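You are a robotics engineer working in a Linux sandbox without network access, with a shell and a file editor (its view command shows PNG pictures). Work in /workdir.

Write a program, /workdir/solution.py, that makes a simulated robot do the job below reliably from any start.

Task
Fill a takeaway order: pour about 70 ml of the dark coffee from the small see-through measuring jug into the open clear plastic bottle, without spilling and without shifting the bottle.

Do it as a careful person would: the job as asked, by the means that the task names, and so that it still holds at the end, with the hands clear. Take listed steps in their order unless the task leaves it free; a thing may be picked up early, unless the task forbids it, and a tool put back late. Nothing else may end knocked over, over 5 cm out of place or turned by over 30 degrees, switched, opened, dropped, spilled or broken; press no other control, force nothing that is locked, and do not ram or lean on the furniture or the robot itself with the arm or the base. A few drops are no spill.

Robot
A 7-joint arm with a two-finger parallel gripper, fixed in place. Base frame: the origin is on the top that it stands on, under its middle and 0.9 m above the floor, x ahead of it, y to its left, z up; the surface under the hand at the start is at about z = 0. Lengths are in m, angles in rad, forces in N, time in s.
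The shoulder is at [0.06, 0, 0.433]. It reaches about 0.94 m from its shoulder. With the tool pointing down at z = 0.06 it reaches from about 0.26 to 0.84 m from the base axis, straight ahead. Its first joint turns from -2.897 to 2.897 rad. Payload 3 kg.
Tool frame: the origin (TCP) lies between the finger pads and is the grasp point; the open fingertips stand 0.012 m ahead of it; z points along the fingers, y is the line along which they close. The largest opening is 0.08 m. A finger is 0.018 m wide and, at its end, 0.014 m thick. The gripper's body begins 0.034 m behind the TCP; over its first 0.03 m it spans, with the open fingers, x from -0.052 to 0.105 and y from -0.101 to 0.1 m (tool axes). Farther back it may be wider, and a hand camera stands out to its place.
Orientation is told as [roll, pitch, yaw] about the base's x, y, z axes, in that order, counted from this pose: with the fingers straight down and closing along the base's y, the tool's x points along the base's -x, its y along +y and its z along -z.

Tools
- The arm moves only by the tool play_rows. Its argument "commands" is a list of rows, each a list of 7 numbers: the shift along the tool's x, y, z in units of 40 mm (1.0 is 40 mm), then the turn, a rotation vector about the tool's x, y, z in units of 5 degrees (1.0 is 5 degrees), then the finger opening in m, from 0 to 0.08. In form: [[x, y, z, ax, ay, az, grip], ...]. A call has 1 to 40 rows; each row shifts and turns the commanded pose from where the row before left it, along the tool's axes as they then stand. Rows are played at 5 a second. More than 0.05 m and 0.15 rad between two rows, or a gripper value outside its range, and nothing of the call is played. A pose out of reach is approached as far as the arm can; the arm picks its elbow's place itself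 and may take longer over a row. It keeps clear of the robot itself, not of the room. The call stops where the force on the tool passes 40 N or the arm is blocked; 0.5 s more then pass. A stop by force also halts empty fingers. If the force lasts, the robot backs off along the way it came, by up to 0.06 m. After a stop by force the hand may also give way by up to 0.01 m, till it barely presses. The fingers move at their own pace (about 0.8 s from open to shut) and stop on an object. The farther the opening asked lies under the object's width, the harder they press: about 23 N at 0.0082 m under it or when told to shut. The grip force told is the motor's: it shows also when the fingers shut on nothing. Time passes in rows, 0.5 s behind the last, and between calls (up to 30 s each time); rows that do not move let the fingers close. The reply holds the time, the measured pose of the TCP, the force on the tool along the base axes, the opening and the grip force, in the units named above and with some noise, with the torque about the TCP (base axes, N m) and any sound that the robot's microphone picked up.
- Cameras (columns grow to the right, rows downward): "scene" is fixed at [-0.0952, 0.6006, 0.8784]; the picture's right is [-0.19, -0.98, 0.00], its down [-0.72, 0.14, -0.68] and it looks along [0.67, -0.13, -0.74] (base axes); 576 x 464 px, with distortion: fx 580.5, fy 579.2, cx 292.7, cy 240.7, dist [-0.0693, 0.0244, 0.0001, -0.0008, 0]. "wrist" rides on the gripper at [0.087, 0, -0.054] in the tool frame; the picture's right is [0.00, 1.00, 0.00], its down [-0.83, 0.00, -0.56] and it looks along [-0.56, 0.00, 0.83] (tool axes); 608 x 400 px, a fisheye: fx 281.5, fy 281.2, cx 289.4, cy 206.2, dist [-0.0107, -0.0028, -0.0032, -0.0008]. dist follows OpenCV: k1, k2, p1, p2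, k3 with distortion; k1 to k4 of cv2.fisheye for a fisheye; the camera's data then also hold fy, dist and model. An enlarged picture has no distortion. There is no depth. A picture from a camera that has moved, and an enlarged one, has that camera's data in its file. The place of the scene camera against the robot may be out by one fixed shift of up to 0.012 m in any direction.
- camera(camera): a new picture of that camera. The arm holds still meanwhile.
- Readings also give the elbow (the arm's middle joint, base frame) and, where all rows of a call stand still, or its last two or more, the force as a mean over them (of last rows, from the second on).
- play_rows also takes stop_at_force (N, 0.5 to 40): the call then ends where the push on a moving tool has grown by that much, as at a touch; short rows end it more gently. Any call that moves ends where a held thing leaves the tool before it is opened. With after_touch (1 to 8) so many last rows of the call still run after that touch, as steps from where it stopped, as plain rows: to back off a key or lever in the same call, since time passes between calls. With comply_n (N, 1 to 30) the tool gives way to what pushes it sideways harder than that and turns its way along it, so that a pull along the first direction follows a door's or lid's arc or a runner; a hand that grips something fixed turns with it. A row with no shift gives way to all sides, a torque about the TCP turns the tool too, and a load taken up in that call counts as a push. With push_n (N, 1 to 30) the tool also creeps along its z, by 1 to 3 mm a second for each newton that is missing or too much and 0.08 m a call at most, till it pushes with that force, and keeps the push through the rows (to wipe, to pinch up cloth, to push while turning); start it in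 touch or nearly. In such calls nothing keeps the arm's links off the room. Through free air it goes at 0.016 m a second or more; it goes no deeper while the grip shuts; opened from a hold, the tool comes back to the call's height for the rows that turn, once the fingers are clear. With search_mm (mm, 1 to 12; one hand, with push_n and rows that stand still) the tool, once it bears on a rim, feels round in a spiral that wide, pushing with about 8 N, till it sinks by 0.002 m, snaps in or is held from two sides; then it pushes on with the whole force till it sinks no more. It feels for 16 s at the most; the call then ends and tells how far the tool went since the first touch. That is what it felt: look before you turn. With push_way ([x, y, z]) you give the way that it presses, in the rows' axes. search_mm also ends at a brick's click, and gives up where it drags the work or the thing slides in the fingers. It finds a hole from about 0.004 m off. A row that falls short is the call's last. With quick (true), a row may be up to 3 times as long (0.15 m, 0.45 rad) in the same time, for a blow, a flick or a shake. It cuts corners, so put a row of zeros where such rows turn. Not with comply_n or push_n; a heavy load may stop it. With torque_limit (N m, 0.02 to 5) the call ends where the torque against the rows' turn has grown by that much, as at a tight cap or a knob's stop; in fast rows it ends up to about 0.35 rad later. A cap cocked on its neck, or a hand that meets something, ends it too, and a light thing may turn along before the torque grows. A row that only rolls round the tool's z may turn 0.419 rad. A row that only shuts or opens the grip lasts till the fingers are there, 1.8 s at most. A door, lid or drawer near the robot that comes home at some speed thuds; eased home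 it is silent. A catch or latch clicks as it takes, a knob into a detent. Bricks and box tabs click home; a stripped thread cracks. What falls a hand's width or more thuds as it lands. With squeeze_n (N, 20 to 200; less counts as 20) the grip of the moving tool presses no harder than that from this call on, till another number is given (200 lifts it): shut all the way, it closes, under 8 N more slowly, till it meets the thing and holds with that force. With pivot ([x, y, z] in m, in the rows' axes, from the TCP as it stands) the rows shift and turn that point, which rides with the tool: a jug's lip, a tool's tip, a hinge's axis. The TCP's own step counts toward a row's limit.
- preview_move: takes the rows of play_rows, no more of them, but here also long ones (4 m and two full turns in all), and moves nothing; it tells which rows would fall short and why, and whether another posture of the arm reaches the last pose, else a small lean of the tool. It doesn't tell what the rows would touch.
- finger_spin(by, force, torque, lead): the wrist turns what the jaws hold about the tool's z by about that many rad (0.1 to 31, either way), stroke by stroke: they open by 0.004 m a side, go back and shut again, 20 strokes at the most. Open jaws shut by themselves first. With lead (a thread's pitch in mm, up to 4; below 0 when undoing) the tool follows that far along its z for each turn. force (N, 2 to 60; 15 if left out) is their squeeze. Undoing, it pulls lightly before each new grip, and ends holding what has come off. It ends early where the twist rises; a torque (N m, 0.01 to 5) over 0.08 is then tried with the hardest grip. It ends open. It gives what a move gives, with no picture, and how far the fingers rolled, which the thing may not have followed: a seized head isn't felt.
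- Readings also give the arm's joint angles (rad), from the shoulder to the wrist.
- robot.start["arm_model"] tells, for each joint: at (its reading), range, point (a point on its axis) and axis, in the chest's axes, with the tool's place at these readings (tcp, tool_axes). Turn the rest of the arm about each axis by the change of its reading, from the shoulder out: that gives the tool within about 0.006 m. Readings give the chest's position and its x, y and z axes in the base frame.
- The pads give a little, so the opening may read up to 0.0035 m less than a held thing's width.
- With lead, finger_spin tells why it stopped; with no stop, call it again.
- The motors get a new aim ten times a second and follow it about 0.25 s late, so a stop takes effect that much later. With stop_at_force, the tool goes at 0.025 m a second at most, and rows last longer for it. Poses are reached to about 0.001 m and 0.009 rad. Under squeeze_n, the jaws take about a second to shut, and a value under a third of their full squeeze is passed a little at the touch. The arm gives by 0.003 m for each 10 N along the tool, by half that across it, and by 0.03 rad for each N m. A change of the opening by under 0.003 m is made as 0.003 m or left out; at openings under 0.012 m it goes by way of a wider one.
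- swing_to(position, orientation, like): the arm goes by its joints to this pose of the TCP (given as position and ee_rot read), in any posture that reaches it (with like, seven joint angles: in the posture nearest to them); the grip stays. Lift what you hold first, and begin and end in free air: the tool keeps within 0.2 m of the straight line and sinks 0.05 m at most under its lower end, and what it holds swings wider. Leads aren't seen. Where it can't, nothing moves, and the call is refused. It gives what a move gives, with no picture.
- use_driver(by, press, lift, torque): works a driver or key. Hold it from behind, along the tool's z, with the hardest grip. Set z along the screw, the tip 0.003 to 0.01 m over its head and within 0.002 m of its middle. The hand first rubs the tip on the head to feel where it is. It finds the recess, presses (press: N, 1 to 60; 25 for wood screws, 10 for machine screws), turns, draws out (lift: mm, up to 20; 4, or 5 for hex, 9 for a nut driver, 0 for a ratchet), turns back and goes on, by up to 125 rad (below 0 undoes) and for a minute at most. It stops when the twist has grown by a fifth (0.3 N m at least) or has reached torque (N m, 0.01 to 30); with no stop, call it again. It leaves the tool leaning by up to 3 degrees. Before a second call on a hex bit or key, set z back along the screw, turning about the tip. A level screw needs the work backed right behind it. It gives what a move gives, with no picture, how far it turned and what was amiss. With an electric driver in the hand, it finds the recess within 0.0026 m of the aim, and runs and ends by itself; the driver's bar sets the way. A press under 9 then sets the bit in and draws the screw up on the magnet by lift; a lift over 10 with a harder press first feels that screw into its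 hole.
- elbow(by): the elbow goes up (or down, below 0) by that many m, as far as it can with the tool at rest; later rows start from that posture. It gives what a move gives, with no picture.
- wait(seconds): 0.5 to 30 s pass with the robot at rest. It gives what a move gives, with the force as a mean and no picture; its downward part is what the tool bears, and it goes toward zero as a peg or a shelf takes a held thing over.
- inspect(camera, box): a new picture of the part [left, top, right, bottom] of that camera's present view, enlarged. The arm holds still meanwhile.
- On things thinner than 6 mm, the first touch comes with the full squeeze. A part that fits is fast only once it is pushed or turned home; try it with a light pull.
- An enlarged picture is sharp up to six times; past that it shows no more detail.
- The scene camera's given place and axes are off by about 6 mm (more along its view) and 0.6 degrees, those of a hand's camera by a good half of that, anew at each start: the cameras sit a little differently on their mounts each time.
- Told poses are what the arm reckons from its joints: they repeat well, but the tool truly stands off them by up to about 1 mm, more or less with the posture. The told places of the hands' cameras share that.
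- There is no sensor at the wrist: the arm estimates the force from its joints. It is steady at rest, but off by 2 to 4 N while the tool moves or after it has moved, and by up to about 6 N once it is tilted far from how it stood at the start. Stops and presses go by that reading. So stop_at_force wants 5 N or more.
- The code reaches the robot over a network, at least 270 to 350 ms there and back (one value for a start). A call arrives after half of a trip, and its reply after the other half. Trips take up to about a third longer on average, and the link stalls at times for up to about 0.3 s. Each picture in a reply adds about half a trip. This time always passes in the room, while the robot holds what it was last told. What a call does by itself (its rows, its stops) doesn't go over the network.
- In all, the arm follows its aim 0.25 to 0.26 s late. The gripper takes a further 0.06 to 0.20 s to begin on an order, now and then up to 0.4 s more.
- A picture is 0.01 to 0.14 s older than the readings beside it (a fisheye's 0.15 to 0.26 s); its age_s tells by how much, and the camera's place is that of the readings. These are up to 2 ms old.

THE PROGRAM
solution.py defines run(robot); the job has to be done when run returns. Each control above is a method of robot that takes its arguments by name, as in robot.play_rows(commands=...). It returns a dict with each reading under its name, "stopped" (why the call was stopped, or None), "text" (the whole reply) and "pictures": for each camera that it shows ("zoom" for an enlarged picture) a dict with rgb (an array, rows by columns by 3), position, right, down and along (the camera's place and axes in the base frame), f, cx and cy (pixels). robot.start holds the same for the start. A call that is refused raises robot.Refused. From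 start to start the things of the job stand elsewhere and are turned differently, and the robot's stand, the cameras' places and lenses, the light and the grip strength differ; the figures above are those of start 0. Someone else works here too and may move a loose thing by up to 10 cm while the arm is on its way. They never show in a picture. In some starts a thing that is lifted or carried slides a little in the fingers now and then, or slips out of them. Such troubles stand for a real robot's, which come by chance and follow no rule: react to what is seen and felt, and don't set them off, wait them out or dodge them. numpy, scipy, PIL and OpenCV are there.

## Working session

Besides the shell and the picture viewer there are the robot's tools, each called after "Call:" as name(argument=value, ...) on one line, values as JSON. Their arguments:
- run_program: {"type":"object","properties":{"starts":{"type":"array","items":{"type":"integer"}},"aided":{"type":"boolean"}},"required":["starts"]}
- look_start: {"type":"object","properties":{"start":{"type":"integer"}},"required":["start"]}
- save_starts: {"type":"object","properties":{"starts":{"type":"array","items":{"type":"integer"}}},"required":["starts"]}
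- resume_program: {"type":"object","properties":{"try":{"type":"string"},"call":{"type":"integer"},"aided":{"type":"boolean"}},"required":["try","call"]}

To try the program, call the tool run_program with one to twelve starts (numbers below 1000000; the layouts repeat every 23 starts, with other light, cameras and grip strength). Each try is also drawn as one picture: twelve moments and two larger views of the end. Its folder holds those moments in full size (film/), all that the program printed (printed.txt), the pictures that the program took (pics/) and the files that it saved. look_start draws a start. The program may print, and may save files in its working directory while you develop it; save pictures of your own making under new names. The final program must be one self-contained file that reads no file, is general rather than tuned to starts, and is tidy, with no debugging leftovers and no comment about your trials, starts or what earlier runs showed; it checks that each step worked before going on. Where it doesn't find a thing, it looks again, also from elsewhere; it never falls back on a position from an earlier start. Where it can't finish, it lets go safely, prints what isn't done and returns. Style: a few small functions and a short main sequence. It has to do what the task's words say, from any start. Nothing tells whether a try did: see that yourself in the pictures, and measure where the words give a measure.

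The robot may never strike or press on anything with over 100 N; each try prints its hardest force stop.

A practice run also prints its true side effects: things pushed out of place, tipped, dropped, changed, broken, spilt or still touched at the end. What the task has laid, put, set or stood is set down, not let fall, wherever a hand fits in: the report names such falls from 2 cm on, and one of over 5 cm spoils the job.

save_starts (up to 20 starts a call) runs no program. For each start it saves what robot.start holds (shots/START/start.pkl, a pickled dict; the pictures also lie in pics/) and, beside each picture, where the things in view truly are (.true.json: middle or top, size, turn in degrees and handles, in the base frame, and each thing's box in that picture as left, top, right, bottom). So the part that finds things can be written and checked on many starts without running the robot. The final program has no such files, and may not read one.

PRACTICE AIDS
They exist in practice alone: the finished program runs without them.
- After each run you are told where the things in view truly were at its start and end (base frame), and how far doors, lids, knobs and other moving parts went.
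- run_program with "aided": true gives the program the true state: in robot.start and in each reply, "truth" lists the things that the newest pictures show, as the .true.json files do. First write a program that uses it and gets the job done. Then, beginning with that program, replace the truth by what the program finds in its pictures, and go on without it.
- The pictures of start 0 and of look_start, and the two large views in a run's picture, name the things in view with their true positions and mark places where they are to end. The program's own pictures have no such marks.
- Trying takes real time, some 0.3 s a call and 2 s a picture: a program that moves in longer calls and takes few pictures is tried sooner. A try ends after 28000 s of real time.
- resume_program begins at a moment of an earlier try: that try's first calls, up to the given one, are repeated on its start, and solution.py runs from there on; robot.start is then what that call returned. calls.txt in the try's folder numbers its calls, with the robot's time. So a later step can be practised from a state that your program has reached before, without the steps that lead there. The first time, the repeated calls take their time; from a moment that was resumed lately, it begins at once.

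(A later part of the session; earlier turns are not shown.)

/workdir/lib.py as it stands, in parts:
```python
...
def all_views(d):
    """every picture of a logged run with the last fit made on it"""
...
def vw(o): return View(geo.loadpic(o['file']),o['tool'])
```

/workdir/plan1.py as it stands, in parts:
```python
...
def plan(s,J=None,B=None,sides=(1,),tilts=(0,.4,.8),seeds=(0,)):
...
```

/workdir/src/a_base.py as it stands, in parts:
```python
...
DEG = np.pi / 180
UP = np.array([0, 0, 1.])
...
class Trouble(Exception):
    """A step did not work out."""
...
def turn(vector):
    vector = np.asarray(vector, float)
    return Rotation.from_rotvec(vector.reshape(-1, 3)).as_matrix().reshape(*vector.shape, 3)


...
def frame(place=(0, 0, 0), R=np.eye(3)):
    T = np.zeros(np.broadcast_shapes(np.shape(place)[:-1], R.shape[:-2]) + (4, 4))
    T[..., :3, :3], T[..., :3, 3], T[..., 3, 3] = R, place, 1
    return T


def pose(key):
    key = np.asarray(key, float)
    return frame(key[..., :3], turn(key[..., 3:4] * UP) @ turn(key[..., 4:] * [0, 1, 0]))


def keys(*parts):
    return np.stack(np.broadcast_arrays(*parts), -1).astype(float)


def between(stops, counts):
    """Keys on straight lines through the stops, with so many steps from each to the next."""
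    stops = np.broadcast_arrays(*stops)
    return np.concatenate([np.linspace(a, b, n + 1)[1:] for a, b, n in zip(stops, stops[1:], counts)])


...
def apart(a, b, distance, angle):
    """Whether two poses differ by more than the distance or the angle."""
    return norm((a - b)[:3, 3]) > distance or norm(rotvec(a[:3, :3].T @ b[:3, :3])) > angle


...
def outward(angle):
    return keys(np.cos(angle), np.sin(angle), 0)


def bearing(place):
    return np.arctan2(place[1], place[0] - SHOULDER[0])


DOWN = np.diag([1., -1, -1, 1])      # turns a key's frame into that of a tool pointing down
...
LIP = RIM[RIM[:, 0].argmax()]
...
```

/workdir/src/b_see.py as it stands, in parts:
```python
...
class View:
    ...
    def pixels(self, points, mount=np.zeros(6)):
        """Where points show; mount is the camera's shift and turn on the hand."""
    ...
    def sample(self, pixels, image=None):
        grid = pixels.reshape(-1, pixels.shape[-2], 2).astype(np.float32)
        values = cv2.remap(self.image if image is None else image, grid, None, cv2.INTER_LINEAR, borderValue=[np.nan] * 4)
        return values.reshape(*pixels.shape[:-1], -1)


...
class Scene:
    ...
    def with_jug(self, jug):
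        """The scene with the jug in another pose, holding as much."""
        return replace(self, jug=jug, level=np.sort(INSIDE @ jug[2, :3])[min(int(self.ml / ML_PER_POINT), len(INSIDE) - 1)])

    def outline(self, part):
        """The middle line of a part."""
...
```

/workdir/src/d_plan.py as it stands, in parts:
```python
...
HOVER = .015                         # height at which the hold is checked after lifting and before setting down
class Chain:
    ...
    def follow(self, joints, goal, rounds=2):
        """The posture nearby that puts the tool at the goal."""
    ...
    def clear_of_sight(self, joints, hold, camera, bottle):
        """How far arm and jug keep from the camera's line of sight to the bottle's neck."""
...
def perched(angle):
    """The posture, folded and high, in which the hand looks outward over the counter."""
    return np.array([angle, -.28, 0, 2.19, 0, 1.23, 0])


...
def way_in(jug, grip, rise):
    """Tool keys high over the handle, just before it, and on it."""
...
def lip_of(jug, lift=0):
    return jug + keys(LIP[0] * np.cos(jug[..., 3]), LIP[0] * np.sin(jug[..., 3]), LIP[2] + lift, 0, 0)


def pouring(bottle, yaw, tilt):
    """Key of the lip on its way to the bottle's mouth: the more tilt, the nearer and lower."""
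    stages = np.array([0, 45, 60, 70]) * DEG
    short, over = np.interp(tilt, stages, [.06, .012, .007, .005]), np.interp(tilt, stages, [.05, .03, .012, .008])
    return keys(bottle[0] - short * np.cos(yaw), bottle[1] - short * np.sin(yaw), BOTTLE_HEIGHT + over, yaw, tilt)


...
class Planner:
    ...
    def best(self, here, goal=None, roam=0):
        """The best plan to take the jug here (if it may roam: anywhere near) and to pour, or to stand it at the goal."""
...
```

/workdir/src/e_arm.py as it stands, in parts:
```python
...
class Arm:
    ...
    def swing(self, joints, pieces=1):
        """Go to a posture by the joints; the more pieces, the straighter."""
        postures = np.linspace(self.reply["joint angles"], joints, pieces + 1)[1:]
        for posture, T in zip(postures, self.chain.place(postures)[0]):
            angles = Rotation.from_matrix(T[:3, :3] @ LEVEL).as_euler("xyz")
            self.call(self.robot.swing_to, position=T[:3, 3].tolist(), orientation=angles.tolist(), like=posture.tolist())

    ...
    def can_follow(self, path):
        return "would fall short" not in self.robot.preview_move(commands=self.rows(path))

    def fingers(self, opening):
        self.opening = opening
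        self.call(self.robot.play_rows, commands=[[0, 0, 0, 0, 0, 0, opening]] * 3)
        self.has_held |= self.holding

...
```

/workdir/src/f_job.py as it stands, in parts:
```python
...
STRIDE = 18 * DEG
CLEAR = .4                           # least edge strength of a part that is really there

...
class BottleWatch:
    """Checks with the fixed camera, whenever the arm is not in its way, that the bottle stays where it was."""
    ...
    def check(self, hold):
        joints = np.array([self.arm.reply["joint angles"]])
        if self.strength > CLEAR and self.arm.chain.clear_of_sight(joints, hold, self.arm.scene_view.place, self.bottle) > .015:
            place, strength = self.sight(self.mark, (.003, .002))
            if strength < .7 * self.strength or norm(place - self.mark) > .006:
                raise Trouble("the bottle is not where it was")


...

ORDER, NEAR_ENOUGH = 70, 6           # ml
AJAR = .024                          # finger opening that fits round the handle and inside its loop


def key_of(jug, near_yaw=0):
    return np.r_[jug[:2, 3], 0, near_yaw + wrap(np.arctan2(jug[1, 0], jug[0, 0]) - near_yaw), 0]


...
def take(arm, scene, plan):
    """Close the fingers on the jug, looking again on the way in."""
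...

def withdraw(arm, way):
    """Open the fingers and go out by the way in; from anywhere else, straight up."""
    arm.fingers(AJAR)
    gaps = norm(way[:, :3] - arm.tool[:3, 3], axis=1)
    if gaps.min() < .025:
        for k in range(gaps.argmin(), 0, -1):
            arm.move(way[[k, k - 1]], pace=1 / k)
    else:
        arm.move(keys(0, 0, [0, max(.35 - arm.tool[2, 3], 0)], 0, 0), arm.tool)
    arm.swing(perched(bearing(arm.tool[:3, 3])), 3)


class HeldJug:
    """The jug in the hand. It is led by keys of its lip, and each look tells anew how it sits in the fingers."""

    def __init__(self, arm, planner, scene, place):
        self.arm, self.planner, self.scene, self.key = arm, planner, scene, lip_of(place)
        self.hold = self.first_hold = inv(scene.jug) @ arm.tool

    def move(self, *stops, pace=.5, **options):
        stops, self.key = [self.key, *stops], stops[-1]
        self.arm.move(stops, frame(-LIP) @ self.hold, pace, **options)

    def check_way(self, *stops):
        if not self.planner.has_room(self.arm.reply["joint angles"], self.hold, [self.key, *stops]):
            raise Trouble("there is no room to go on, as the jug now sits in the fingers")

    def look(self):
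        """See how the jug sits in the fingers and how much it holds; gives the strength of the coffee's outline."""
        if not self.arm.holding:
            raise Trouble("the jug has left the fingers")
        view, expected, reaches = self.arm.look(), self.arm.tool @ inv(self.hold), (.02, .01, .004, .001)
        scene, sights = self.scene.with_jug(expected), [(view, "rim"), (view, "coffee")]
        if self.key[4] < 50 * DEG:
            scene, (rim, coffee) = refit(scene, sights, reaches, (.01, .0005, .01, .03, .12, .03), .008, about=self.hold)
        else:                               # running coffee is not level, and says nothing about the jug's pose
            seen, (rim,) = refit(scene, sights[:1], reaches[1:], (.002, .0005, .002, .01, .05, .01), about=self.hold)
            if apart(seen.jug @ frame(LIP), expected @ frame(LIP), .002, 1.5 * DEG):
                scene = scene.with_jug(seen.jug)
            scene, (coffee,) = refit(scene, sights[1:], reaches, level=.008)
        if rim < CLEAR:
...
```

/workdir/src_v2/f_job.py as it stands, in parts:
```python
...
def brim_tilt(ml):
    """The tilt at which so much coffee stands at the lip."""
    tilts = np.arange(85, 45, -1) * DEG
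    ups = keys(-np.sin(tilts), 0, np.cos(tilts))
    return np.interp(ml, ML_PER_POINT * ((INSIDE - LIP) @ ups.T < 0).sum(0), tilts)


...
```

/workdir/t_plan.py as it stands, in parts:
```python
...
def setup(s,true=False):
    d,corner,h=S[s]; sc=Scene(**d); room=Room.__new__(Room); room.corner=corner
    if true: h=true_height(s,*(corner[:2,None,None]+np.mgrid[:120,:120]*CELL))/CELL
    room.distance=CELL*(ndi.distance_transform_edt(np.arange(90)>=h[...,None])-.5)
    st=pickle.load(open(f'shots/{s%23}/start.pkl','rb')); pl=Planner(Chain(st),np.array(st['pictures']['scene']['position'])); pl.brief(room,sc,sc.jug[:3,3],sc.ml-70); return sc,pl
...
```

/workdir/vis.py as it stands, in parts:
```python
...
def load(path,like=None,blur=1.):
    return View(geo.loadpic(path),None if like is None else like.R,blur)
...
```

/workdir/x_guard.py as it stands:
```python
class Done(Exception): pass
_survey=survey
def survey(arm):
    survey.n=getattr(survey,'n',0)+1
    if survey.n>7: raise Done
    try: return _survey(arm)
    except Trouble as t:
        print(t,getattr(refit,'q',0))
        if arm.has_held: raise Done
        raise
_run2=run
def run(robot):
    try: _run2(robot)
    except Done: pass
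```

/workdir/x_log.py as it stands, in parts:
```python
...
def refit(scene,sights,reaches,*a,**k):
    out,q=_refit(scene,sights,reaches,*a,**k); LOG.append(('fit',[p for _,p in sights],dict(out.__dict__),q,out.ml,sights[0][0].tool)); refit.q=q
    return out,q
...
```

View /workdir/viz/a.png

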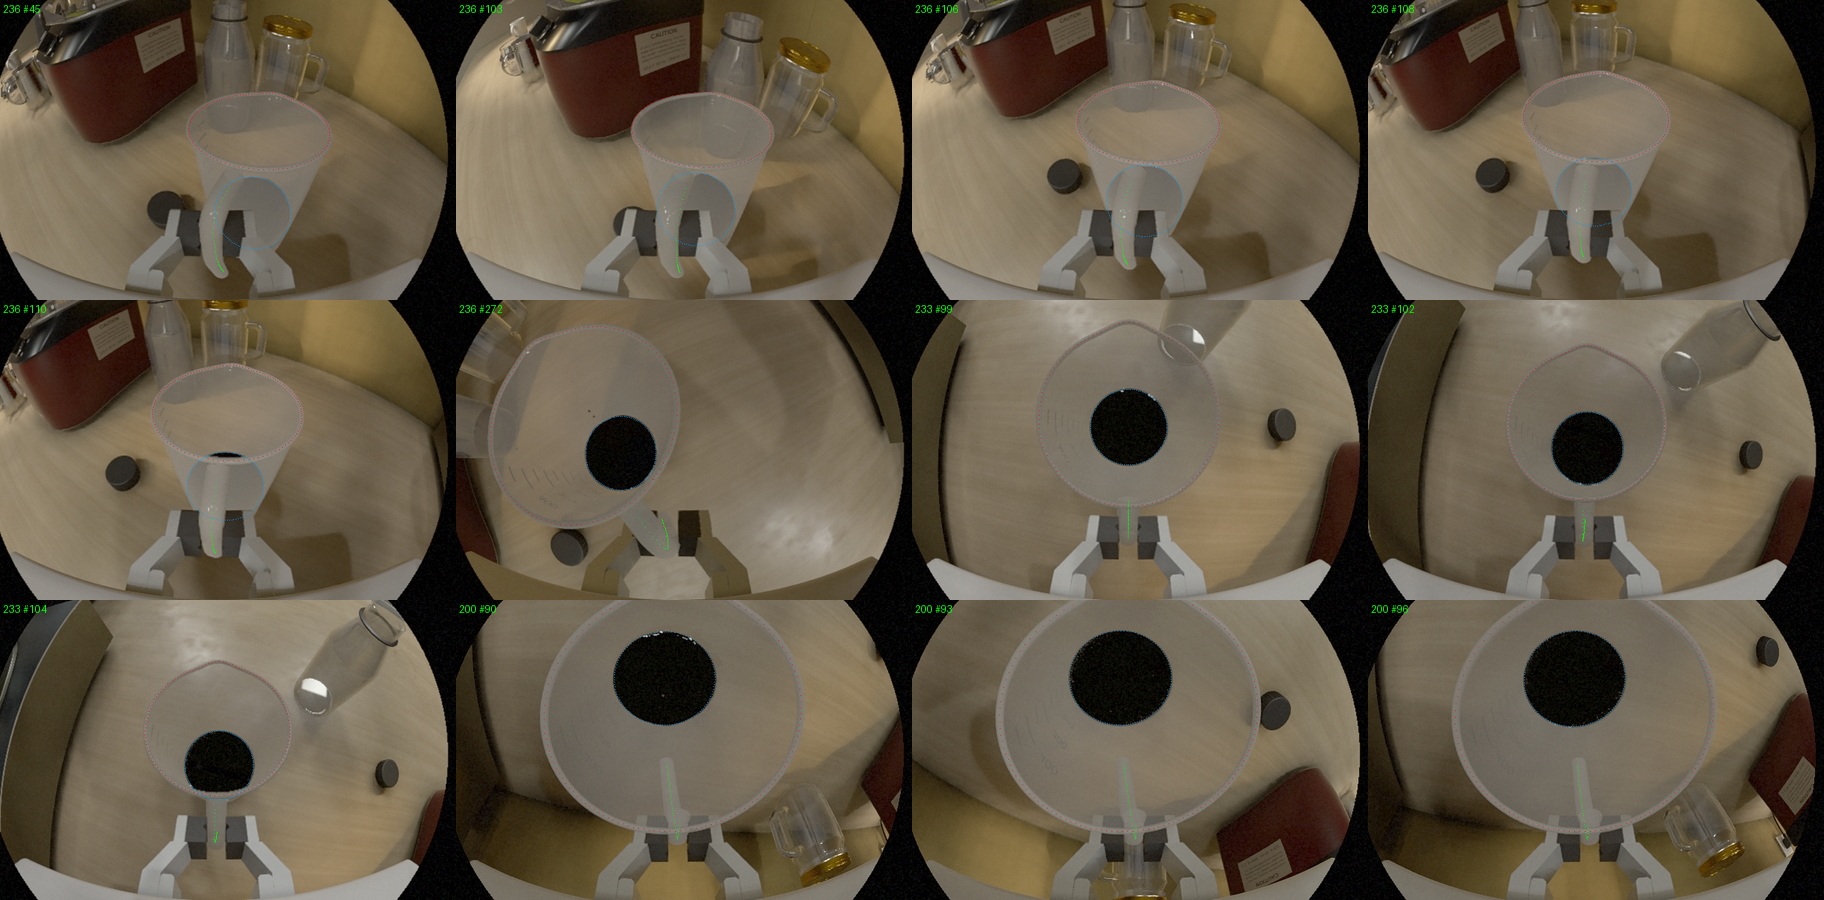

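```bash
cd /workdir; python - <<'EOF'
p='src/f_job.py'; s=open(p).read()
a=s.index("def withdraw(")
s=s[:a]+'''def withdraw(arm, way):
    """Open the fingers and go out by the way in; from anywhere else, a little back and straight up."""
    arm.fingers(AJAR)
    tool = arm.tool
    gaps = norm(way[:, :3] - tool[:3, 3], axis=1)
    if gaps.min() < .025:
        for k in range(gaps.argmin(), 0, -1):
            arm.move(way[[k, k - 1]], pace=1 / k)
    else:
        back = keys(*-.025 * tool[:3, 2], 0, 0)
        arm.move([0 * back, back], tool, pace=.5)
        arm.move([back, back + keys(0, 0, max(.33 - tool[2, 3], 0), 0, 0)], tool)
    arm.swing(perched(bearing(arm.tool[:3, 3])), 3)


def find_slipped(scene, sights, tool):
    """The best fit of a jug that may have sunk, tipped and turned in the fingers."""
    fits, pinch = [], tool[:3, 3]
    for drop, tip, twist in qmc.scale(qmc.Halton(3, scramble=False).random(16), [0, 0, -.4], [.025, .55, .4]):
        R = turn(tip * scene.jug[:3, 1]) @ turn(twist * scene.jug[:3, 2])
        jug = frame(pinch - R @ pinch - drop * UP, R) @ scene.jug
        fits.append(refit(scene.with_jug(jug), sights, IN_HAND, (.01, .002, .01, .12, .12, .12), .003, about=inv(jug) @ tool))
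    return max(fits, key=lambda fit: fit[1] @ [1, .2])


class HeldJug:
    """The jug in the hand. It is led by keys of its lip, and each look tells anew how it sits in the fingers."""

    def __init__(self, arm, planner, watch, scene, place):
        self.arm, self.planner, self.watch, self.scene = arm, planner, watch, scene
        self.hold = self.first_hold = inv(scene.jug) @ arm.tool
        self.key, self.trail, self.seen = lip_of(place), [], True

    def move(self, *stops, pace=.5, **options):
        stops, self.key = [self.key, *stops], stops[-1]
        self.arm.move(stops, frame(-LIP) @ self.hold, pace, **options)

    def has_room(self, *stops):
        return self.planner.has_room(self.arm.reply["joint angles"], self.hold, [self.key, *stops])

    def look(self):
        """See how the jug sits in the fingers; gives how much it holds."""
        if not self.arm.holding:
            raise Trouble("the jug has left the fingers")
        view, tool = self.arm.look(), self.arm.tool
        expected, sights = self.scene.with_jug(tool @ inv(self.hold)), [(view, "rim"), (view, "coffee")]
        if self.key[4] < 50 * DEG:
            scene, (rim, _) = refit(expected, sights, IN_HAND, (.01, .0005, .01, .03, .12, .03), .008, about=self.hold)
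            if rim < SHARP or apart(scene.jug, expected.jug, .007, 4 * DEG):
                scene, (rim, _) = find_slipped(expected, sights, tool)
        else:                               # running coffee is not level, and says nothing about the jug's pose
            seen, (rim,) = refit(expected, sights[:1], IN_HAND[1:], (.002, .0005, .002, .01, .05, .01), about=self.hold)
            slid = apart(seen.jug @ frame(LIP), expected.jug @ frame(LIP), .002, 1.5 * DEG)
            scene, _ = refit(expected.with_jug(seen.jug) if slid else expected, sights[1:], IN_HAND, level=.008)
        self.seen = rim > (CLEAR + SHARP) / 2
        self.scene = scene if self.seen else expected
        self.hold = inv(self.scene.jug) @ tool
        if not self.seen or apart(self.hold, self.first_hold, .007, 8 * DEG):
            raise Trouble("the jug has slipped in the fingers")
        return self.scene.ml

    def carry(self, way):
        for key in way:
            if not self.has_room(key):
                raise Trouble("there is no room to go on, as the jug now sits in the fingers")
            self.trail.append(key)
            self.move(key)
            self.look()
            self.watch.check(self.hold)

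    def step_back(self):
        self.trail.pop()
        self.move(self.trail[-1])
        self.look()

    def put_down(self):
        """Stand the jug on the counter: right here if it is low, or else farther back on its trail."""
        while self.arm.holding:
            stand = lip_of(key_of(self.scene.jug, self.key[3]), 0 if self.seen else HOVER)
            if self.key[2] < LIP[2] + .04 and self.has_room(stand):
                self.key = lip_of(key_of(self.scene.jug, self.key[3]))
                with suppress(Trouble):
                    self.move(stand, stop_at_force=10)
                return
            if len(self.trail) < 2 or self.scene.jug[2, 3] < .01:
                return
            with suppress(Trouble):
                self.step_back()


def pour(jug, keep):
    """Tilt in small steps till keep ml are left in the jug; tilt back, measure, and top up if short."""
    def way_to(tilt):
        return pouring(jug.scene.bottle, jug.key[3], np.linspace(jug.key[4], tilt, 9)[1:])

    rest, steepest = jug.key[4], jug.planner.steepest
    if not jug.has_room(*way_to(steepest)):
        raise Trouble("there is no room to pour, as the jug now sits in the fingers")
    try:
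        for _ in range(3):
            jug.move(*way_to(45 * DEG), pace=.7)
            if (left := jug.look() + UNSEEN_TILTED) < keep + NEAR_ENOUGH:
                return
            jug.watch.check(jug.hold)
            jug.move(*way_to(brim_tilt(left) + DEG), pace=.4)
            while (excess := jug.look() + UNSEEN_RUNNING - keep) > 2 and jug.key[4] < steepest:
                jug.move(*way_to(jug.key[4] + np.clip(excess / 20, .7, 1.3) * DEG), pace=.15)
    finally:
        jug.move(*way_to(rest), pace=.7)


def check_reach(arm, plan, bottle, steepest):
    lips = between(plan.carry, [2, 7, 7, 3])
    if plan.goal is None:
        lips = np.r_[lips, pouring(bottle, lips[-1, 3], np.linspace(lips[-1, 4], steepest, 9)[1:])]
    path = np.r_[pose(way_in(plan.origin, plan.grip, plan.rise)), pose(lips) @ frame(-LIP) @ pose(plan.grip)]
    if not arm.can_follow(path @ DOWN):
        raise Trouble("the planned way is out of reach")


def carry_out(arm, planner, scene, plan, keep):
    """Take the jug and pour or move it. Whatever goes wrong, it is stood down again and the hand goes clear."""
    place, watch = plan.origin, BottleWatch(arm, scene)
    arm.fingers(AJAR)
    arm.swing(plan.posture, 3)
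    try:
        check_reach(arm, plan, scene.bottle, planner.steepest)
        scene = take(arm, scene, plan)
        place = key_of(scene.jug, place[3])
        jug = HeldJug(arm, planner, watch, scene, place)
        try:
            jug.carry([lip_of(place, HOVER), *plan.carry[1:]])
            if plan.goal is None:
                pour(jug, keep)
                while len(jug.trail) > 1:
                    jug.step_back()
            else:
                place = plan.goal
        finally:
            jug.put_down()
    finally:
        withdraw(arm, way_in(place, plan.grip, plan.rise))
'''
s=s.replace('''ORDER, NEAR_ENOUGH = 70, 6           # ml
''','''ORDER, NEAR_ENOUGH = 70, 6           # ml
UNSEEN_TILTED, UNSEEN_RUNNING = 3, 11        # ml that hug the wall below the coffee's outline
IN_HAND = .02, .01, .004, .001       # reaches of a fit to the held jug
''')
open(p,'w').write(s)
p='src/e_arm.py'; s=open(p).read()
s=s.replace("CLEAR = .4                           # least edge strength of a part that is really there","CLEAR, SHARP = .4, .54               # edge strengths: the least of a part that is there, and one beyond doubt")
open(p,'w').write(s)
EOF
./mk.sh x_log.py x_guard.py;  OMP_NUM_THREADS=1 python replay.py runs/027_start236 2>&1 | tail -30; python showlog.py /tmp/rp | cut -c1-150 | head -30; python v_bot.py runs/025_start210 runs/027_start236 runs/027_start233 runs/024_start201
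```

```text
1036 solution.py
  (skipped 39..54 for swing_to)
Traceback (most recent call last):
  File "/workdir/replay.py", line 38, in <module>
    try: g['run'](R())
         ~~~~~~~~^^^^^
  File "/workdir/solution.py", line 1035, in run
    try: _run2(robot)
         ~~~~~^^^^^^^
  File "/workdir/solution.py", line 1021, in run
    try: _run(Spy(robot))
         ~~~~^^^^^^^^^^^^
  File "/workdir/solution.py", line 973, in run
    carry_out(arm, planner, scene, plan, keep)
    ~~~~~~~~~^^^^^^^^^^^^^^^^^^^^^^^^^^^^^^^^^
  File "/workdir/solution.py", line 1000, in carry_out
    _carry_out(arm,planner,scene,plan,keep)
    ~~~~~~~~~~^^^^^^^^^^^^^^^^^^^^^^^^^^^^^
  File "/workdir/solution.py", line 934, in carry_out
    jug.carry([lip_of(place, HOVER), *plan.carry[1:]])
    ~~~~~~~~~^^^^^^^^^^^^^^^^^^^^^^^^^^^^^^^^^^^^^^^^^
  File "/workdir/solution.py", line 870, in carry
    self.look()
    ~~~~~~~~~^^
  File "/workdir/solution.py", line 1003, in look
    try: return _look(self)
                ~~~~~^^^^^^
  File "/workdir/solution.py", line 851, in look
    if rim < SHARP or apart(scene.jug, expected.jug, .007, 4 * DEG):
             ^^^^^
NameError: name 'SHARP' is not defined

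PLAN [ 27.  -71.4] goal None lift 0.02
     neck q0.73 [450.  781.7]     way m29
#39 t83.9 tilt 0.0/1.0/None ml 103.8 q0.72 0.47 [-1.3 -0.  -3.2] [ 2.3 -0.2 -0.4] w9.6 dJ      way m29
```

View /workdir/viz/a.png

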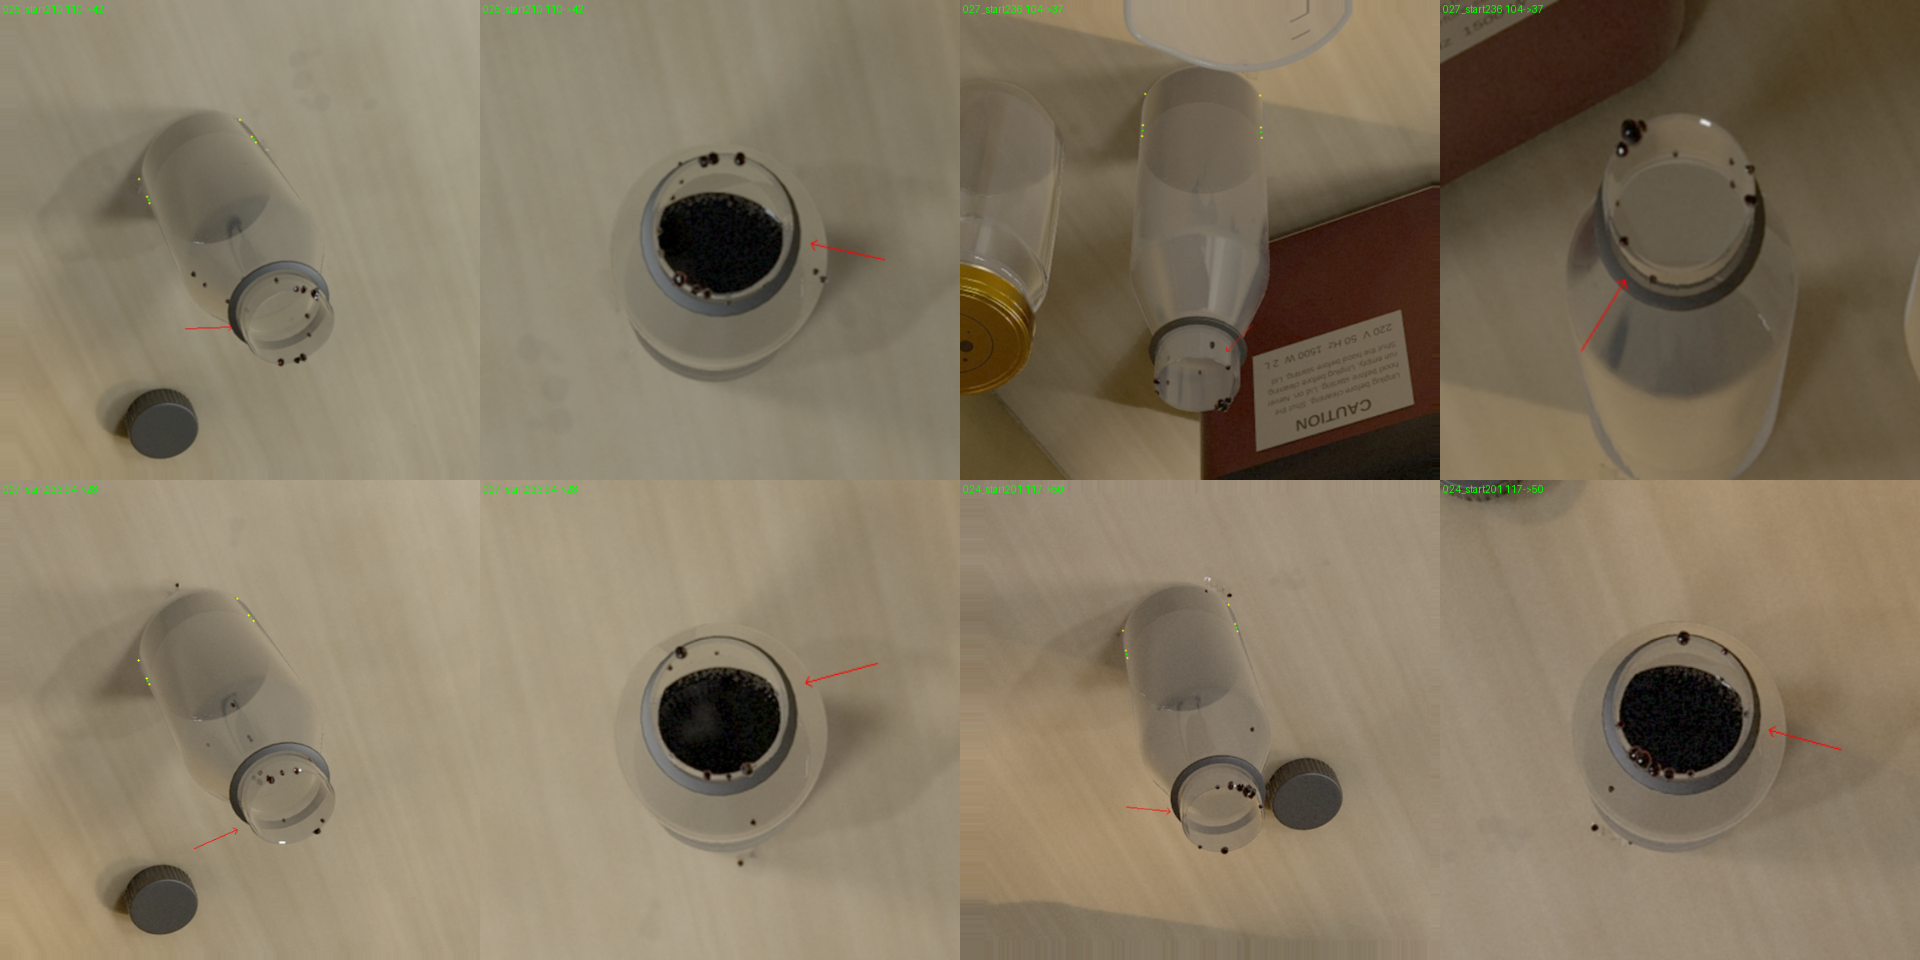

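```bash
cd /workdir; python - <<'EOF'
p='src/f_job.py'; s=open(p).read()
s=s.replace("CLEAR = .4                           # least edge strength of a part that is really there","CLEAR, SHARP = .4, .54               # edge strengths: the least of a part that is there, and one beyond doubt")
open(p,'w').write(s)
EOF
./mk.sh x_log.py x_guard.py;  OMP_NUM_THREADS=1 python replay.py runs/027_start236 2>&1 | tail -30; python showlog.py /tmp/rp | cut -c1-150 | head -24
```

```text
1036 solution.py
t42 pour  [ 27. -71.] s-11 m9 ml 104
  (skipped 45..54 for swing_to)
Looking again, since the jug has slipped in the fingers.
t153 pour  [ 22. -71.] s-6 m10 ml 103
  (skipped 103..113 for swing_to)
Looking again, since the jug has slipped in the fingers.
t268 pour  [ 21. -71.] s-12 m8 ml 103
  (skipped 214..223 for swing_to)
Looking again, since the jug has slipped in the fingers.
t480 move  [-36. -35.] s21 m35 ml 38
  (skipped 272..283 for swing_to)
Looking again, since the jug has slipped in the fingers.
  (skipped 302..305 for camera)
  (skipped 306..307 for swing_to)
  (skipped 309..310 for swing_to)
  (skipped 312..317 for inspect)
  (skipped 318..343 for swing_to)
  (skipped 344..348 for camera)
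  (skipped 349..360 for inspect)
  (skipped 361..362 for swing_to)
jug and bottle are not both clear to see [0.   0.   0.12 0.13 0.   0.   0.   0.16]
calls used 366 of 369

PLAN [ 27.  -71.4] goal None lift 0.02
     neck q0.73 [450.  781.7]     way m29
#39 t83.9 tilt 0.0/1.0/None ml 104.1 q0.72 0.47 [-1.4 -0.1 -3.1] [ 2.3 -0.3 -1.4] w9.6 dJ      neck q0.76 [450.  781.7]     way m28
#42 t86.8 tilt 0.0/0.3/None ml 106.3 q0.71 0.48 [-1.5 -0.1 -3.7] [ 2.  -0.8 -1.2] w9.6 dJ      neck q0.75 [450.  781.7]     way m29
#45 t90.3 tilt 0.5/14.4/None ml 99.6 q0.67 0.42 [-10.9   1.8   0.7] [  1.5 -14.3  -4.3] w10.0 dJ      way m27
PLAN [ 21.8 -71.3] goal None lift 0.02
     neck q0.74 [450.  781.7]     way m23
#89 t194.9 tilt 0.0/0.6/None ml 106.4 q0.72 0.45 [ 0.  -0.  -3.6] [ 0.4 -0.3 -0.4] w9.6 dJ      neck q0.76 [450.  781.7]     way m23
#92 t197.8 tilt 0.0/0.3/None ml 106.5 q0.72 0.46 [ 0.2 -0.1 -3.3] [ 0.1 -0.3 -0.4] w9.6 dJ      neck q0.75 [450.  781.7]     way m22
#95 t201.8 tilt 0.7/0.6/None ml 105.7 q0.69 0.49 [-0.2 -0.1 -3.1] [-0.1 -0.1 -0.5] w9.6 dJ      neck q0.76 [450.  781.8]     way m11
#98 t205.8 tilt 0.5/11.5/None ml 111.3 q0.43 0.35 [-11.    5.5  -1.5] [  8.  -14.2  -3.5] w10.0 dJ      way m-3
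PLAN [ 20.7 -71.4] goal None lift 0.02
     neck q0.74 [450.  781.7]     way m30
#142 t311.1 tilt 0.0/0.5/None ml 105.9 q0.72 0.43 [ 0.2 -0.  -1.5] [ 0.1  0.4 -0.6] w9.6 dJ      neck q0.75 [450.  781.7]     way m28
#145 t314.0 tilt 0.0/0.2/None ml 106.0 q0.72 0.44 [ 0.3 -0.  -1.2] [ 0.   0.3 -0.5] w9.6 dJ      neck q0.76 [450.  781.7]     way m27
#148 t318.3 tilt 9.0/9.1/None ml 105.3 q0.70 0.44 [ 0.7 -0.  -1.8] [-0.  -0.1 -0.5] w9.6 dJ      neck q0.76 [450.  781.7]     way m16
#151 t322.4 tilt 14.1/14.7/None ml 107.5 q0.64 0.52 [ 1.2 -0.  -3.5] [ 0.7 -0.7 -0.8] w9.6 dJ      neck q0.75 [450.  781.7]     way m25
#154 t327.1 tilt 26.8/28.9/None ml 104.4 q0.60 0.57 [ 1.5 -0.1 -2.9] [ 0.5 -3.2 -1. ] w9.6 dJ      way m8
#156 t331.5 tilt 45.0/46.1/None ml 97.9 q0.59 0.57 [ 2.6 -0.1 -4.9] [ 1.5 -3.8 -0.8] w9.6 dJ 
#158 t337.6 tilt 66.0/65.4/None ml 81.9 q0.62 0.55 [ 2.3  0.3 -2.3] [ 0.9 -3.7 -0.5] w9.6 dJ 
#160 t340.4 tilt 67.3/67.2/None ml 82.1 q0.62 0.57 [ 2.3  0.3 -2.3] [ 0.9 -3.7 -0.5] w9.6 dJ 
#162 t343.2 tilt 68.6/68.8/None ml 76.3 q0.61 0.58 [ 2.3  0.3 -2.3] [ 0.9 -3.7 -0.5] w9.6 dJ 
#164 t346.1 tilt 69.9/69.9/None ml 72.8 q0.61 0.48 [ 2.3  0.3 -2.3] [ 0.9 -3.7 -0.5] w9.6 dJ 
```

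```bash
cd /workdir; cat > t_wn.py <<'EOF'
from lib import *
rng=np.random.default_rng(0)
for d in sys.argv[1:]:
    V=all_views(d); print(d)
    for o in V:
        if 'key' not in o or not o['file'] or o['key'][4]>50*DEG: continue
        v=vw(o); sc=o['scene']; px=v.pixels(sc.outline('neck'),sc.mount); ok=np.isfinite(v.sample(px)[:,0]).mean()
        dist=norm((o['key'][:3]-sc.bottle)[:2])
        if dist>.07: continue
        if ok<.5: print('  #%d tilt %.0f lip z %.3f unseen %.2f'%(o['n'],o['key'][4]/DEG,o['key'][2],ok)); continue
        s,q=refit(sc,[(v,'neck')],(.003,.002),bottle=.003)
        w=[refit(replace(sc,bottle=sc.bottle+rng.uniform(.015,.08)*outward(rng.uniform(0,7))),[(v,'neck')],(.003,.002),bottle=.003)[1][0] for _ in range(8)]
        print('  #%d tilt %.0f lip z %.3f seen %.2f q %.2f shift %.1f'%(o['n'],o['key'][4]/DEG,o['key'][2],ok,q[0],1000*norm(s.bottle-sc.bottle)),'wrong',np.round(sorted(w)[::-1],2))
EOF
OMP_NUM_THREADS=1 python t_wn.py runs/025_start210 runs/027_start236 runs/027_start233 runs/024_start201 runs/024_start200 runs/023_start73 &
cat > t_sg.py <<'EOF'
from t_plan import *
for s in sorted(S):
    sc,pl=setup(s); here=key_of(sc.jug); p=pl.best(here)
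    if p.score<.006:
        l=pl.best(here,roam=1)
        if l.score>p.score+.005: p=l
    hold=pose(p.grip)@DOWN; j=p.posture[None]; out=[]
    for k in between(way_in(p.origin,p.grip,p.rise),[6,2]): j=pl.chain.follow(j,pose(k)[None]@DOWN,3)
    K=np.r_[p.carry,[pouring(pl.bottle,p.carry[-1,3],45*DEG)]]
    for a,b in zip(np.r_[K[:1],K[:-1]],K):
        for k in between([a,b],[8]): j=pl.chain.follow(j,(pose(k)@frame(-LIP)@hold)[None],3)
        out.append(pl.chain.clear_of_sight(j,hold,pl.camera,pl.bottle)[0])
    perch=pl.chain.clear_of_sight(pl.rest[None],hold,pl.camera,pl.bottle)[0]
    print(s%23,d(p),'perch %.0f'%(perch*1000),(np.array(out)*1000).round(),flush=True)
EOF
OMP_NUM_THREADS=1 python t_sg.py > o1.txt; wait; cat o1.txt
```

```text
runs/025_start210
  #248 tilt 0 lip z 0.142 unseen 0.00
  #251 tilt 1 lip z 0.218 unseen 0.00
  #254 tilt 45 lip z 0.198 unseen 0.00
  #275 tilt 45 lip z 0.198 unseen 0.00
  #278 tilt 1 lip z 0.218 unseen 0.00
  #280 tilt 0 lip z 0.142 unseen 0.00
runs/027_start236
  #103 tilt 0 lip z 0.153 seen 1.00 q 0.60 shift 4.0 wrong [0.3  0.28 0.27 0.26 0.26 0.18 0.15 0.12]
  #104 tilt 0 lip z 0.153 seen 1.00 q 0.60 shift 3.9 wrong [0.31 0.31 0.31 0.31 0.29 0.29 0.27 0.25]
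  #162 tilt 14 lip z 0.141 seen 0.75 q 0.69 shift 2.6 wrong [0.3  0.27 0.26 0.26 0.24 0.22 0.2  0.2 ]
  #165 tilt 27 lip z 0.206 seen 1.00 q 0.44 shift 0.9 wrong [0.33 0.29 0.28 0.23 0.23 0.22 0.22 0.17]
  #167 tilt 45 lip z 0.198 seen 1.00 q 0.39 shift 0.6 wrong [0.23 0.2  0.19 0.19 0.18 0.14 0.13 0.12]
  #191 tilt 45 lip z 0.198 seen 1.00 q 0.35 shift 0.7 wrong [0.33 0.31 0.25 0.24 0.2  0.16 0.16 0.15]
  #197 tilt 45 lip z 0.198 seen 1.00 q 0.35 shift 0.5 wrong [0.31 0.28 0.27 0.27 0.27 0.26 0.2  0.19]
  #211 tilt 27 lip z 0.206 seen 1.00 q 0.41 shift 0.9 wrong [0.32 0.21 0.21 0.21 0.2  0.19 0.17 0.1 ]
  #213 tilt 14 lip z 0.141 seen 1.00 q 0.61 shift 1.8 wrong [0.32 0.29 0.29 0.27 0.26 0.25 0.22 0.17]
runs/027_start233
  #202 tilt 0 lip z 0.141 unseen 0.00
  #205 tilt 1 lip z 0.217 seen 0.51 q 0.52 shift 2.4 wrong [0.35 0.31 0.21 0.2  0.2  0.18 0.13 0.1 ]
  #208 tilt 45 lip z 0.198 unseen 0.38
  #234 tilt 45 lip z 0.198 unseen 0.38
  #236 tilt 1 lip z 0.217 seen 0.81 q 0.47 shift 2.5 wrong [0.27 0.22 0.16 0.11 0.11 0.1  0.   0.  ]
  #238 tilt 0 lip z 0.141 unseen 0.00
runs/024_start201
  #44 tilt 3 lip z 0.152 unseen 0.00
  #47 tilt 12 lip z 0.213 unseen 0.00
  #48 tilt 12 lip z 0.213 unseen 0.00
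  #50 tilt 3 lip z 0.152 unseen 0.00
  #107 tilt 17 lip z 0.146 unseen 0.00
  #110 tilt 19 lip z 0.209 unseen 0.00
  #113 tilt 45 lip z 0.198 unseen 0.00
  #132 tilt 45 lip z 0.198 unseen 0.00
  #155 tilt 45 lip z 0.198 unseen 0.00
  #158 tilt 19 lip z 0.209 unseen 0.00
  #160 tilt 17 lip z 0.146 unseen 0.00
runs/024_start200
  #93 tilt 5 lip z 0.144 unseen 0.00
  #94 tilt 5 lip z 0.144 unseen 0.00
  #254 tilt 1 lip z 0.147 unseen 0.00
  #257 tilt 6 lip z 0.216 unseen 0.00
  #260 tilt 45 lip z 0.198 unseen 0.00
  #289 tilt 45 lip z 0.198 unseen 0.00
  #292 tilt 6 lip z 0.216 unseen 0.00
  #294 tilt 1 lip z 0.147 unseen 0.00
runs/023_start73
  #46 tilt 4 lip z 0.142 unseen 0.00
  #49 tilt 8 lip z 0.214 seen 0.83 q 0.48 shift 2.8 wrong [0.16 0.16 0.16 0.16 0.12 0.   0.   0.  ]
  #52 tilt 45 lip z 0.198 unseen 0.48
  #72 tilt 45 lip z 0.198 unseen 0.49
  #74 tilt 8 lip z 0.214 seen 0.86 q 0.48 shift 2.5 wrong [0.26 0.26 0.24 0.23 0.14 0.13 0.   0.  ]
  #76 tilt 4 lip z 0.142 unseen 0.00
0 P22/49 s11 m24 h2 perch 132 [ 82.  79.  86.  64.  25. -13.]
1 P0/7 s8 m24 h2 perch 267 [ 43.  43. -13.  22.  28.  11.]
2 P0/45 s16 m32 h3 perch 339 [200. 200. 111.  71.  52.  43.]
3 P0/33 s19 m35 h2 perch 321 [147. 146.  97.  69.  61.  42.]
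4 P0/35 s21 m35 h2 perch 255 [204. 203. 129.  69.  67.  42.]
5 P0/22 s18 m35 h2 perch 422 [218. 219. 202.  69.  62.  23.]
6 P23/72 s-3 m13 h2 perch 325 [129. 128.  76.  66.  26.   3.]
7 P0/67 s15 m35 h2 perch 193 [ 70.  68.  93.  65.  20. -29.]
8 P-20/35 s15 m35 h4 perch 293 [ 72.  74. 111.  70.  41.  -4.]
9 P0/22 s15 m27 h2 perch 64 [-48. -44.  22.  70.  63.  36.]
10 P0/41 s19 m35 h3 perch 411 [ 87.  89. 136.  69.  57.  32.]
11 P0/8 s14 m29 h2 perch 408 [282. 285. 188.  69.  66.  42.]
12 P0/23 s8 m16 h3 perch 285 [39. 40. 64. 69. 62. 41.]
13 P0/52 s19 m35 h2 perch -27 [-24. -21. -56. -36.  26.   8.]
14 P0/72 s9 m27 h2 perch 113 [101.  98.  79.  63.  18. -21.]
15 P0/11 s15 m33 h2 perch 355 [273. 276.   6.  31.  15. -17.]
16 P0/2 s8 m18 h2 perch 335 [218. 221. 131.  67.  66.  29.]
17 P0/30 s19 m35 h2 perch 279 [55. 56. 96. 70. 55. 23.]
18 P0/50 s20 m35 h2 perch 175 [113. 110. 116.  67.  30. -13.]
19 P20/35 s11 m35 h3 perch 229 [-28. -28. -26. -29. -23. -27.]
20 P21/49 s14 m35 h3 perch 357 [119. 117.  69.  61.  28.  -6.]
21 P0/59 s17 m35 h2 perch 182 [121. 119. 113.  67.  30. -12.]
22 P25/72 s-17 m6 h4 perch 404 [345. 342. 152.  62.  22.  -1.]
```

```bash
cd /workdir; for r in 007 008 009; do echo == $r; cat runs/${r}_start10/printed.txt | cut -c1-400 | head -12; done; cut -c1-200 runs/009_start10/calls.txt | head -20; python - <<'EOF'
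from lib import *
rows=[]
for s in sorted(int(s) for s in os.listdir('shots') if s.isdigit()):
    st=pickle.load(open(f'shots/{s}/start.pkl','rb')); print(s,np.round(st['position'],2),np.round(st['joint angles'],2),np.round(st['elbow'],2))
EOF
```

```text
== 007
short 0.07865930723356913 0.17230302945203982 time_s: 9.2
position: [0.0096, 0.4666, 0.5]
ee_rot: [-0.002, 0.002, 1.683]
force: [-0.2, -1.7, 0.4]
torque: [0.2, 0.02, -0.06]
grip_width: 0.08
finger_force: 0.1
joint angles: [-0.201, -1.525, 0.956, 2.068, 1.201, 2.077, -0.922]
elbow: [-0.234, 0.1289, 0.4949]
out of reach, approached as far as the arm can: row 3 (row 3: the arm would meet the robot's body; short by 0.005 m and 0.017 rad)
joints allow a turn about the tool's z of: [0.0, 0.0]
chest position: [0.0, -0.0, 0.4331]
== 008
it found no way there; nothing moved
it found no way there; nothing moved
it found no way there; nothing moved
it found no way there; nothing moved
it found no way there; nothing moved
[0.773, -0.829, 0.962, 2.229, 0.653, 1.491, 1.482]
T {'measuring jug': ([0.399, 0.466], -177.0), 'takeaway bottle': ([0.143, 0.691], 136.0)}
== 009
time_s: 1.0
position: [-0.1389, 0.3864, 0.5088]
ee_rot: [0.0, 0.0, 0.0]
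force: [0.0, 0.0, 0.2]
torque: [0.0, 0.0, 0.0]
grip_width: 0.08
finger_force: 0.0
joint angles: [0.773, -0.829, 0.962, 2.229, 0.653, 1.491, 1.482]
elbow: [-0.131, -0.0918, 0.681]
out of reach, approached as far as the arm can: row 1
chest position: [0.0, -0.0, 0.4331]
chest axes: [[1.0, 0.0, 0.0], [0.0, 1.0, 0.0], [0.0, 0.0, 1.0]]
1 1.0 s elbow
2 3.1 s play_rows
3 5.4 s play_rows
4 6.8 s play_rows
5 8.3 s play_rows
6 9.7 s play_rows
7 11.1 s play_rows
8 12.3 s camera
9 13.1 s camera
10 13.6 s inspect
11 14.1 s inspect
12 15.0 s camera
13 15.9 s camera
14 16.5 s inspect
15 17.0 s inspect
16 17.9 s camera
0 [0.23 0.31 0.43] [ 1.04 -0.61  0.02  2.65  0.01  1.1   1.05] [ 0.   -0.1   0.74]
1 [0.39 0.16 0.46] [ 0.43 -0.58  0.02  2.56  0.01  1.16  0.44] [-0.04 -0.04  0.74]
2 [0.19 0.42 0.42] [ 1.25 -0.3   0.03  2.43  0.01  1.01  1.27] [ 0.05 -0.01  0.76]
3 [0.07 0.45 0.43] [ 1.14 -0.32  0.39  2.39  0.13  1.05  1.44] [ 0.02 -0.01  0.76]
4 [0.18 0.36 0.42] [ 1.22 -0.5   0.03  2.59  0.01  1.05  1.24] [ 0.03 -0.07  0.75]
5 [0.51 0.15 0.41] [ 0.28 -0.19  0.05  2.34  0.01  0.99  0.32] [0.08 0.01 0.76]
6 [0.   0.48 0.45] [ 1.05 -0.26  0.6   2.25  0.16  1.12  1.56] [0.01 0.01 0.76]
7 [ 0.44 -0.03  0.45] [-0.04 -0.54 -0.03  2.56 -0.01  1.12 -0.06] [-0.03  0.    0.75]
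8 [0.36 0.32 0.42] [ 0.79 -0.32  0.03  2.43  0.01  1.02  0.81] [ 0.05 -0.01  0.76]
9 [0.29 0.31 0.49] [ 0.9  -0.52  0.03  2.44  0.02  1.23  0.92] [ 0.   -0.07  0.75]
10 [-0.14  0.39  0.51] [ 0.77 -0.83  0.96  2.23  0.65  1.49  1.48] [-0.13 -0.09  0.68]
11 [0.14 0.44 0.49] [ 1.35 -0.35  0.04  2.29  0.01  1.2   1.39] [ 0.05 -0.03  0.76]
12 [0.36 0.4  0.42] [ 1.45 -0.16 -0.5   2.24 -0.09  1.04  1.  ] [0.1  0.02 0.76]
13 [0.38 0.26 0.43] [ 0.67 -0.4   0.02  2.51  0.01  1.04  0.69] [ 0.02 -0.03  0.76]
14 [0.3  0.45 0.41] [ 1.02 -0.1   0.05  2.23  0.    1.    1.07] [0.08 0.05 0.76]
15 [0.02 0.45 0.4 ] [ 0.95 -0.32  0.68  2.41  0.23  1.    1.47] [-0.   -0.    0.75]
16 [0.41 0.25 0.42] [ 0.66 -0.33 -0.04  2.45 -0.01  1.02  0.63] [ 0.04 -0.02  0.76]
17 [-0.01  0.44  0.46] [ 0.96 -0.45  0.69  2.35  0.31  1.17  1.48] [-0.03 -0.04  0.74]
18 [0.23 0.41 0.47] [ 1.14 -0.33  0.03  2.32  0.01  1.16  1.17] [ 0.05 -0.02  0.76]
19 [0.17 0.45 0.5 ] [ 1.28 -0.29  0.05  2.2   0.02  1.23  1.32] [ 0.05 -0.01  0.76]
20 [-0.12  0.47  0.41] [ 1.   -0.17  0.91  2.26  0.16  1.    1.81] [0.   0.03 0.75]
21 [0.2  0.42 0.44] [ 1.22 -0.33  0.04  2.41  0.01  1.06  1.25] [ 0.05 -0.02  0.76]
22 [0.44 0.21 0.48] [ 0.47 -0.39  0.04  2.35  0.01  1.18  0.5 ] [ 0.02 -0.02  0.76]
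23 [0.38 0.17 0.47] [ 0.45 -0.62  0.03  2.54  0.02  1.21  0.47] [-0.05 -0.05  0.74]
24 [0.45 0.25 0.51] [ 0.53 -0.29  0.04  2.19  0.01  1.25  0.56] [ 0.05 -0.    0.76]
25 [0.24 0.3  0.41] [ 1.02 -0.61  0.01  2.7   0.01  1.05  1.03] [ 0.   -0.1   0.74]
26 [0.21 0.38 0.5 ] [ 1.14 -0.47  0.04  2.38  0.02  1.23  1.18] [ 0.03 -0.06  0.75]
27 [0.23 0.49 0.43] [ 1.19 -0.09  0.05  2.19  0.    1.04  1.23] [0.08 0.05 0.75]
28 [0.42 0.27 0.43] [ 0.61 -0.29  0.03  2.39  0.01  1.04  0.64] [ 0.05 -0.    0.76]
29 [0.33 0.36 0.47] [ 0.89 -0.31  0.03  2.31  0.01  1.15  0.92] [ 0.05 -0.01  0.76]
30 [0.48 0.04 0.43] [ 0.05 -0.36  0.05  2.46  0.02  1.04  0.09] [0.02 0.   0.76]
31 [0.24 0.34 0.48] [ 1.05 -0.55  0.03  2.48  0.02  1.21  1.07] [ 0.01 -0.08  0.75]
32 [0.13 0.47 0.41] [ 1.33 -0.21  0.1   2.35  0.02  1.    1.41] [0.06 0.02 0.76]
33 [0.36 0.25 0.42] [ 0.68 -0.48  0.02  2.6   0.01  1.03  0.69] [ 0.   -0.04  0.75]
34 [0.35 0.34 0.49] [ 1.17 -0.37 -0.27  2.29 -0.1   1.21  0.95] [ 0.06 -0.04  0.76]
35 [0.33 0.33 0.47] [-0.25 -0.75  0.93  2.35  0.59  1.35  0.37] [-0.1   0.11  0.7 ]
36 [0.18 0.5  0.5 ] [ 1.26 -0.15  0.06  2.05  0.01  1.23  1.32] [0.07 0.03 0.76]
37 [0.47 0.29 0.46] [ 0.57 -0.14  0.05  2.15  0.01  1.13  0.61] [0.09 0.02 0.76]
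38 [0.22 0.39 0.46] [ 1.14 -0.41  0.04  2.41  0.02  1.14  1.17] [ 0.04 -0.04  0.76]
39 [0.25 0.45 0.44] [ 1.12 -0.18  0.05  2.24  0.01  1.08  1.17] [0.07 0.03 0.76]
```

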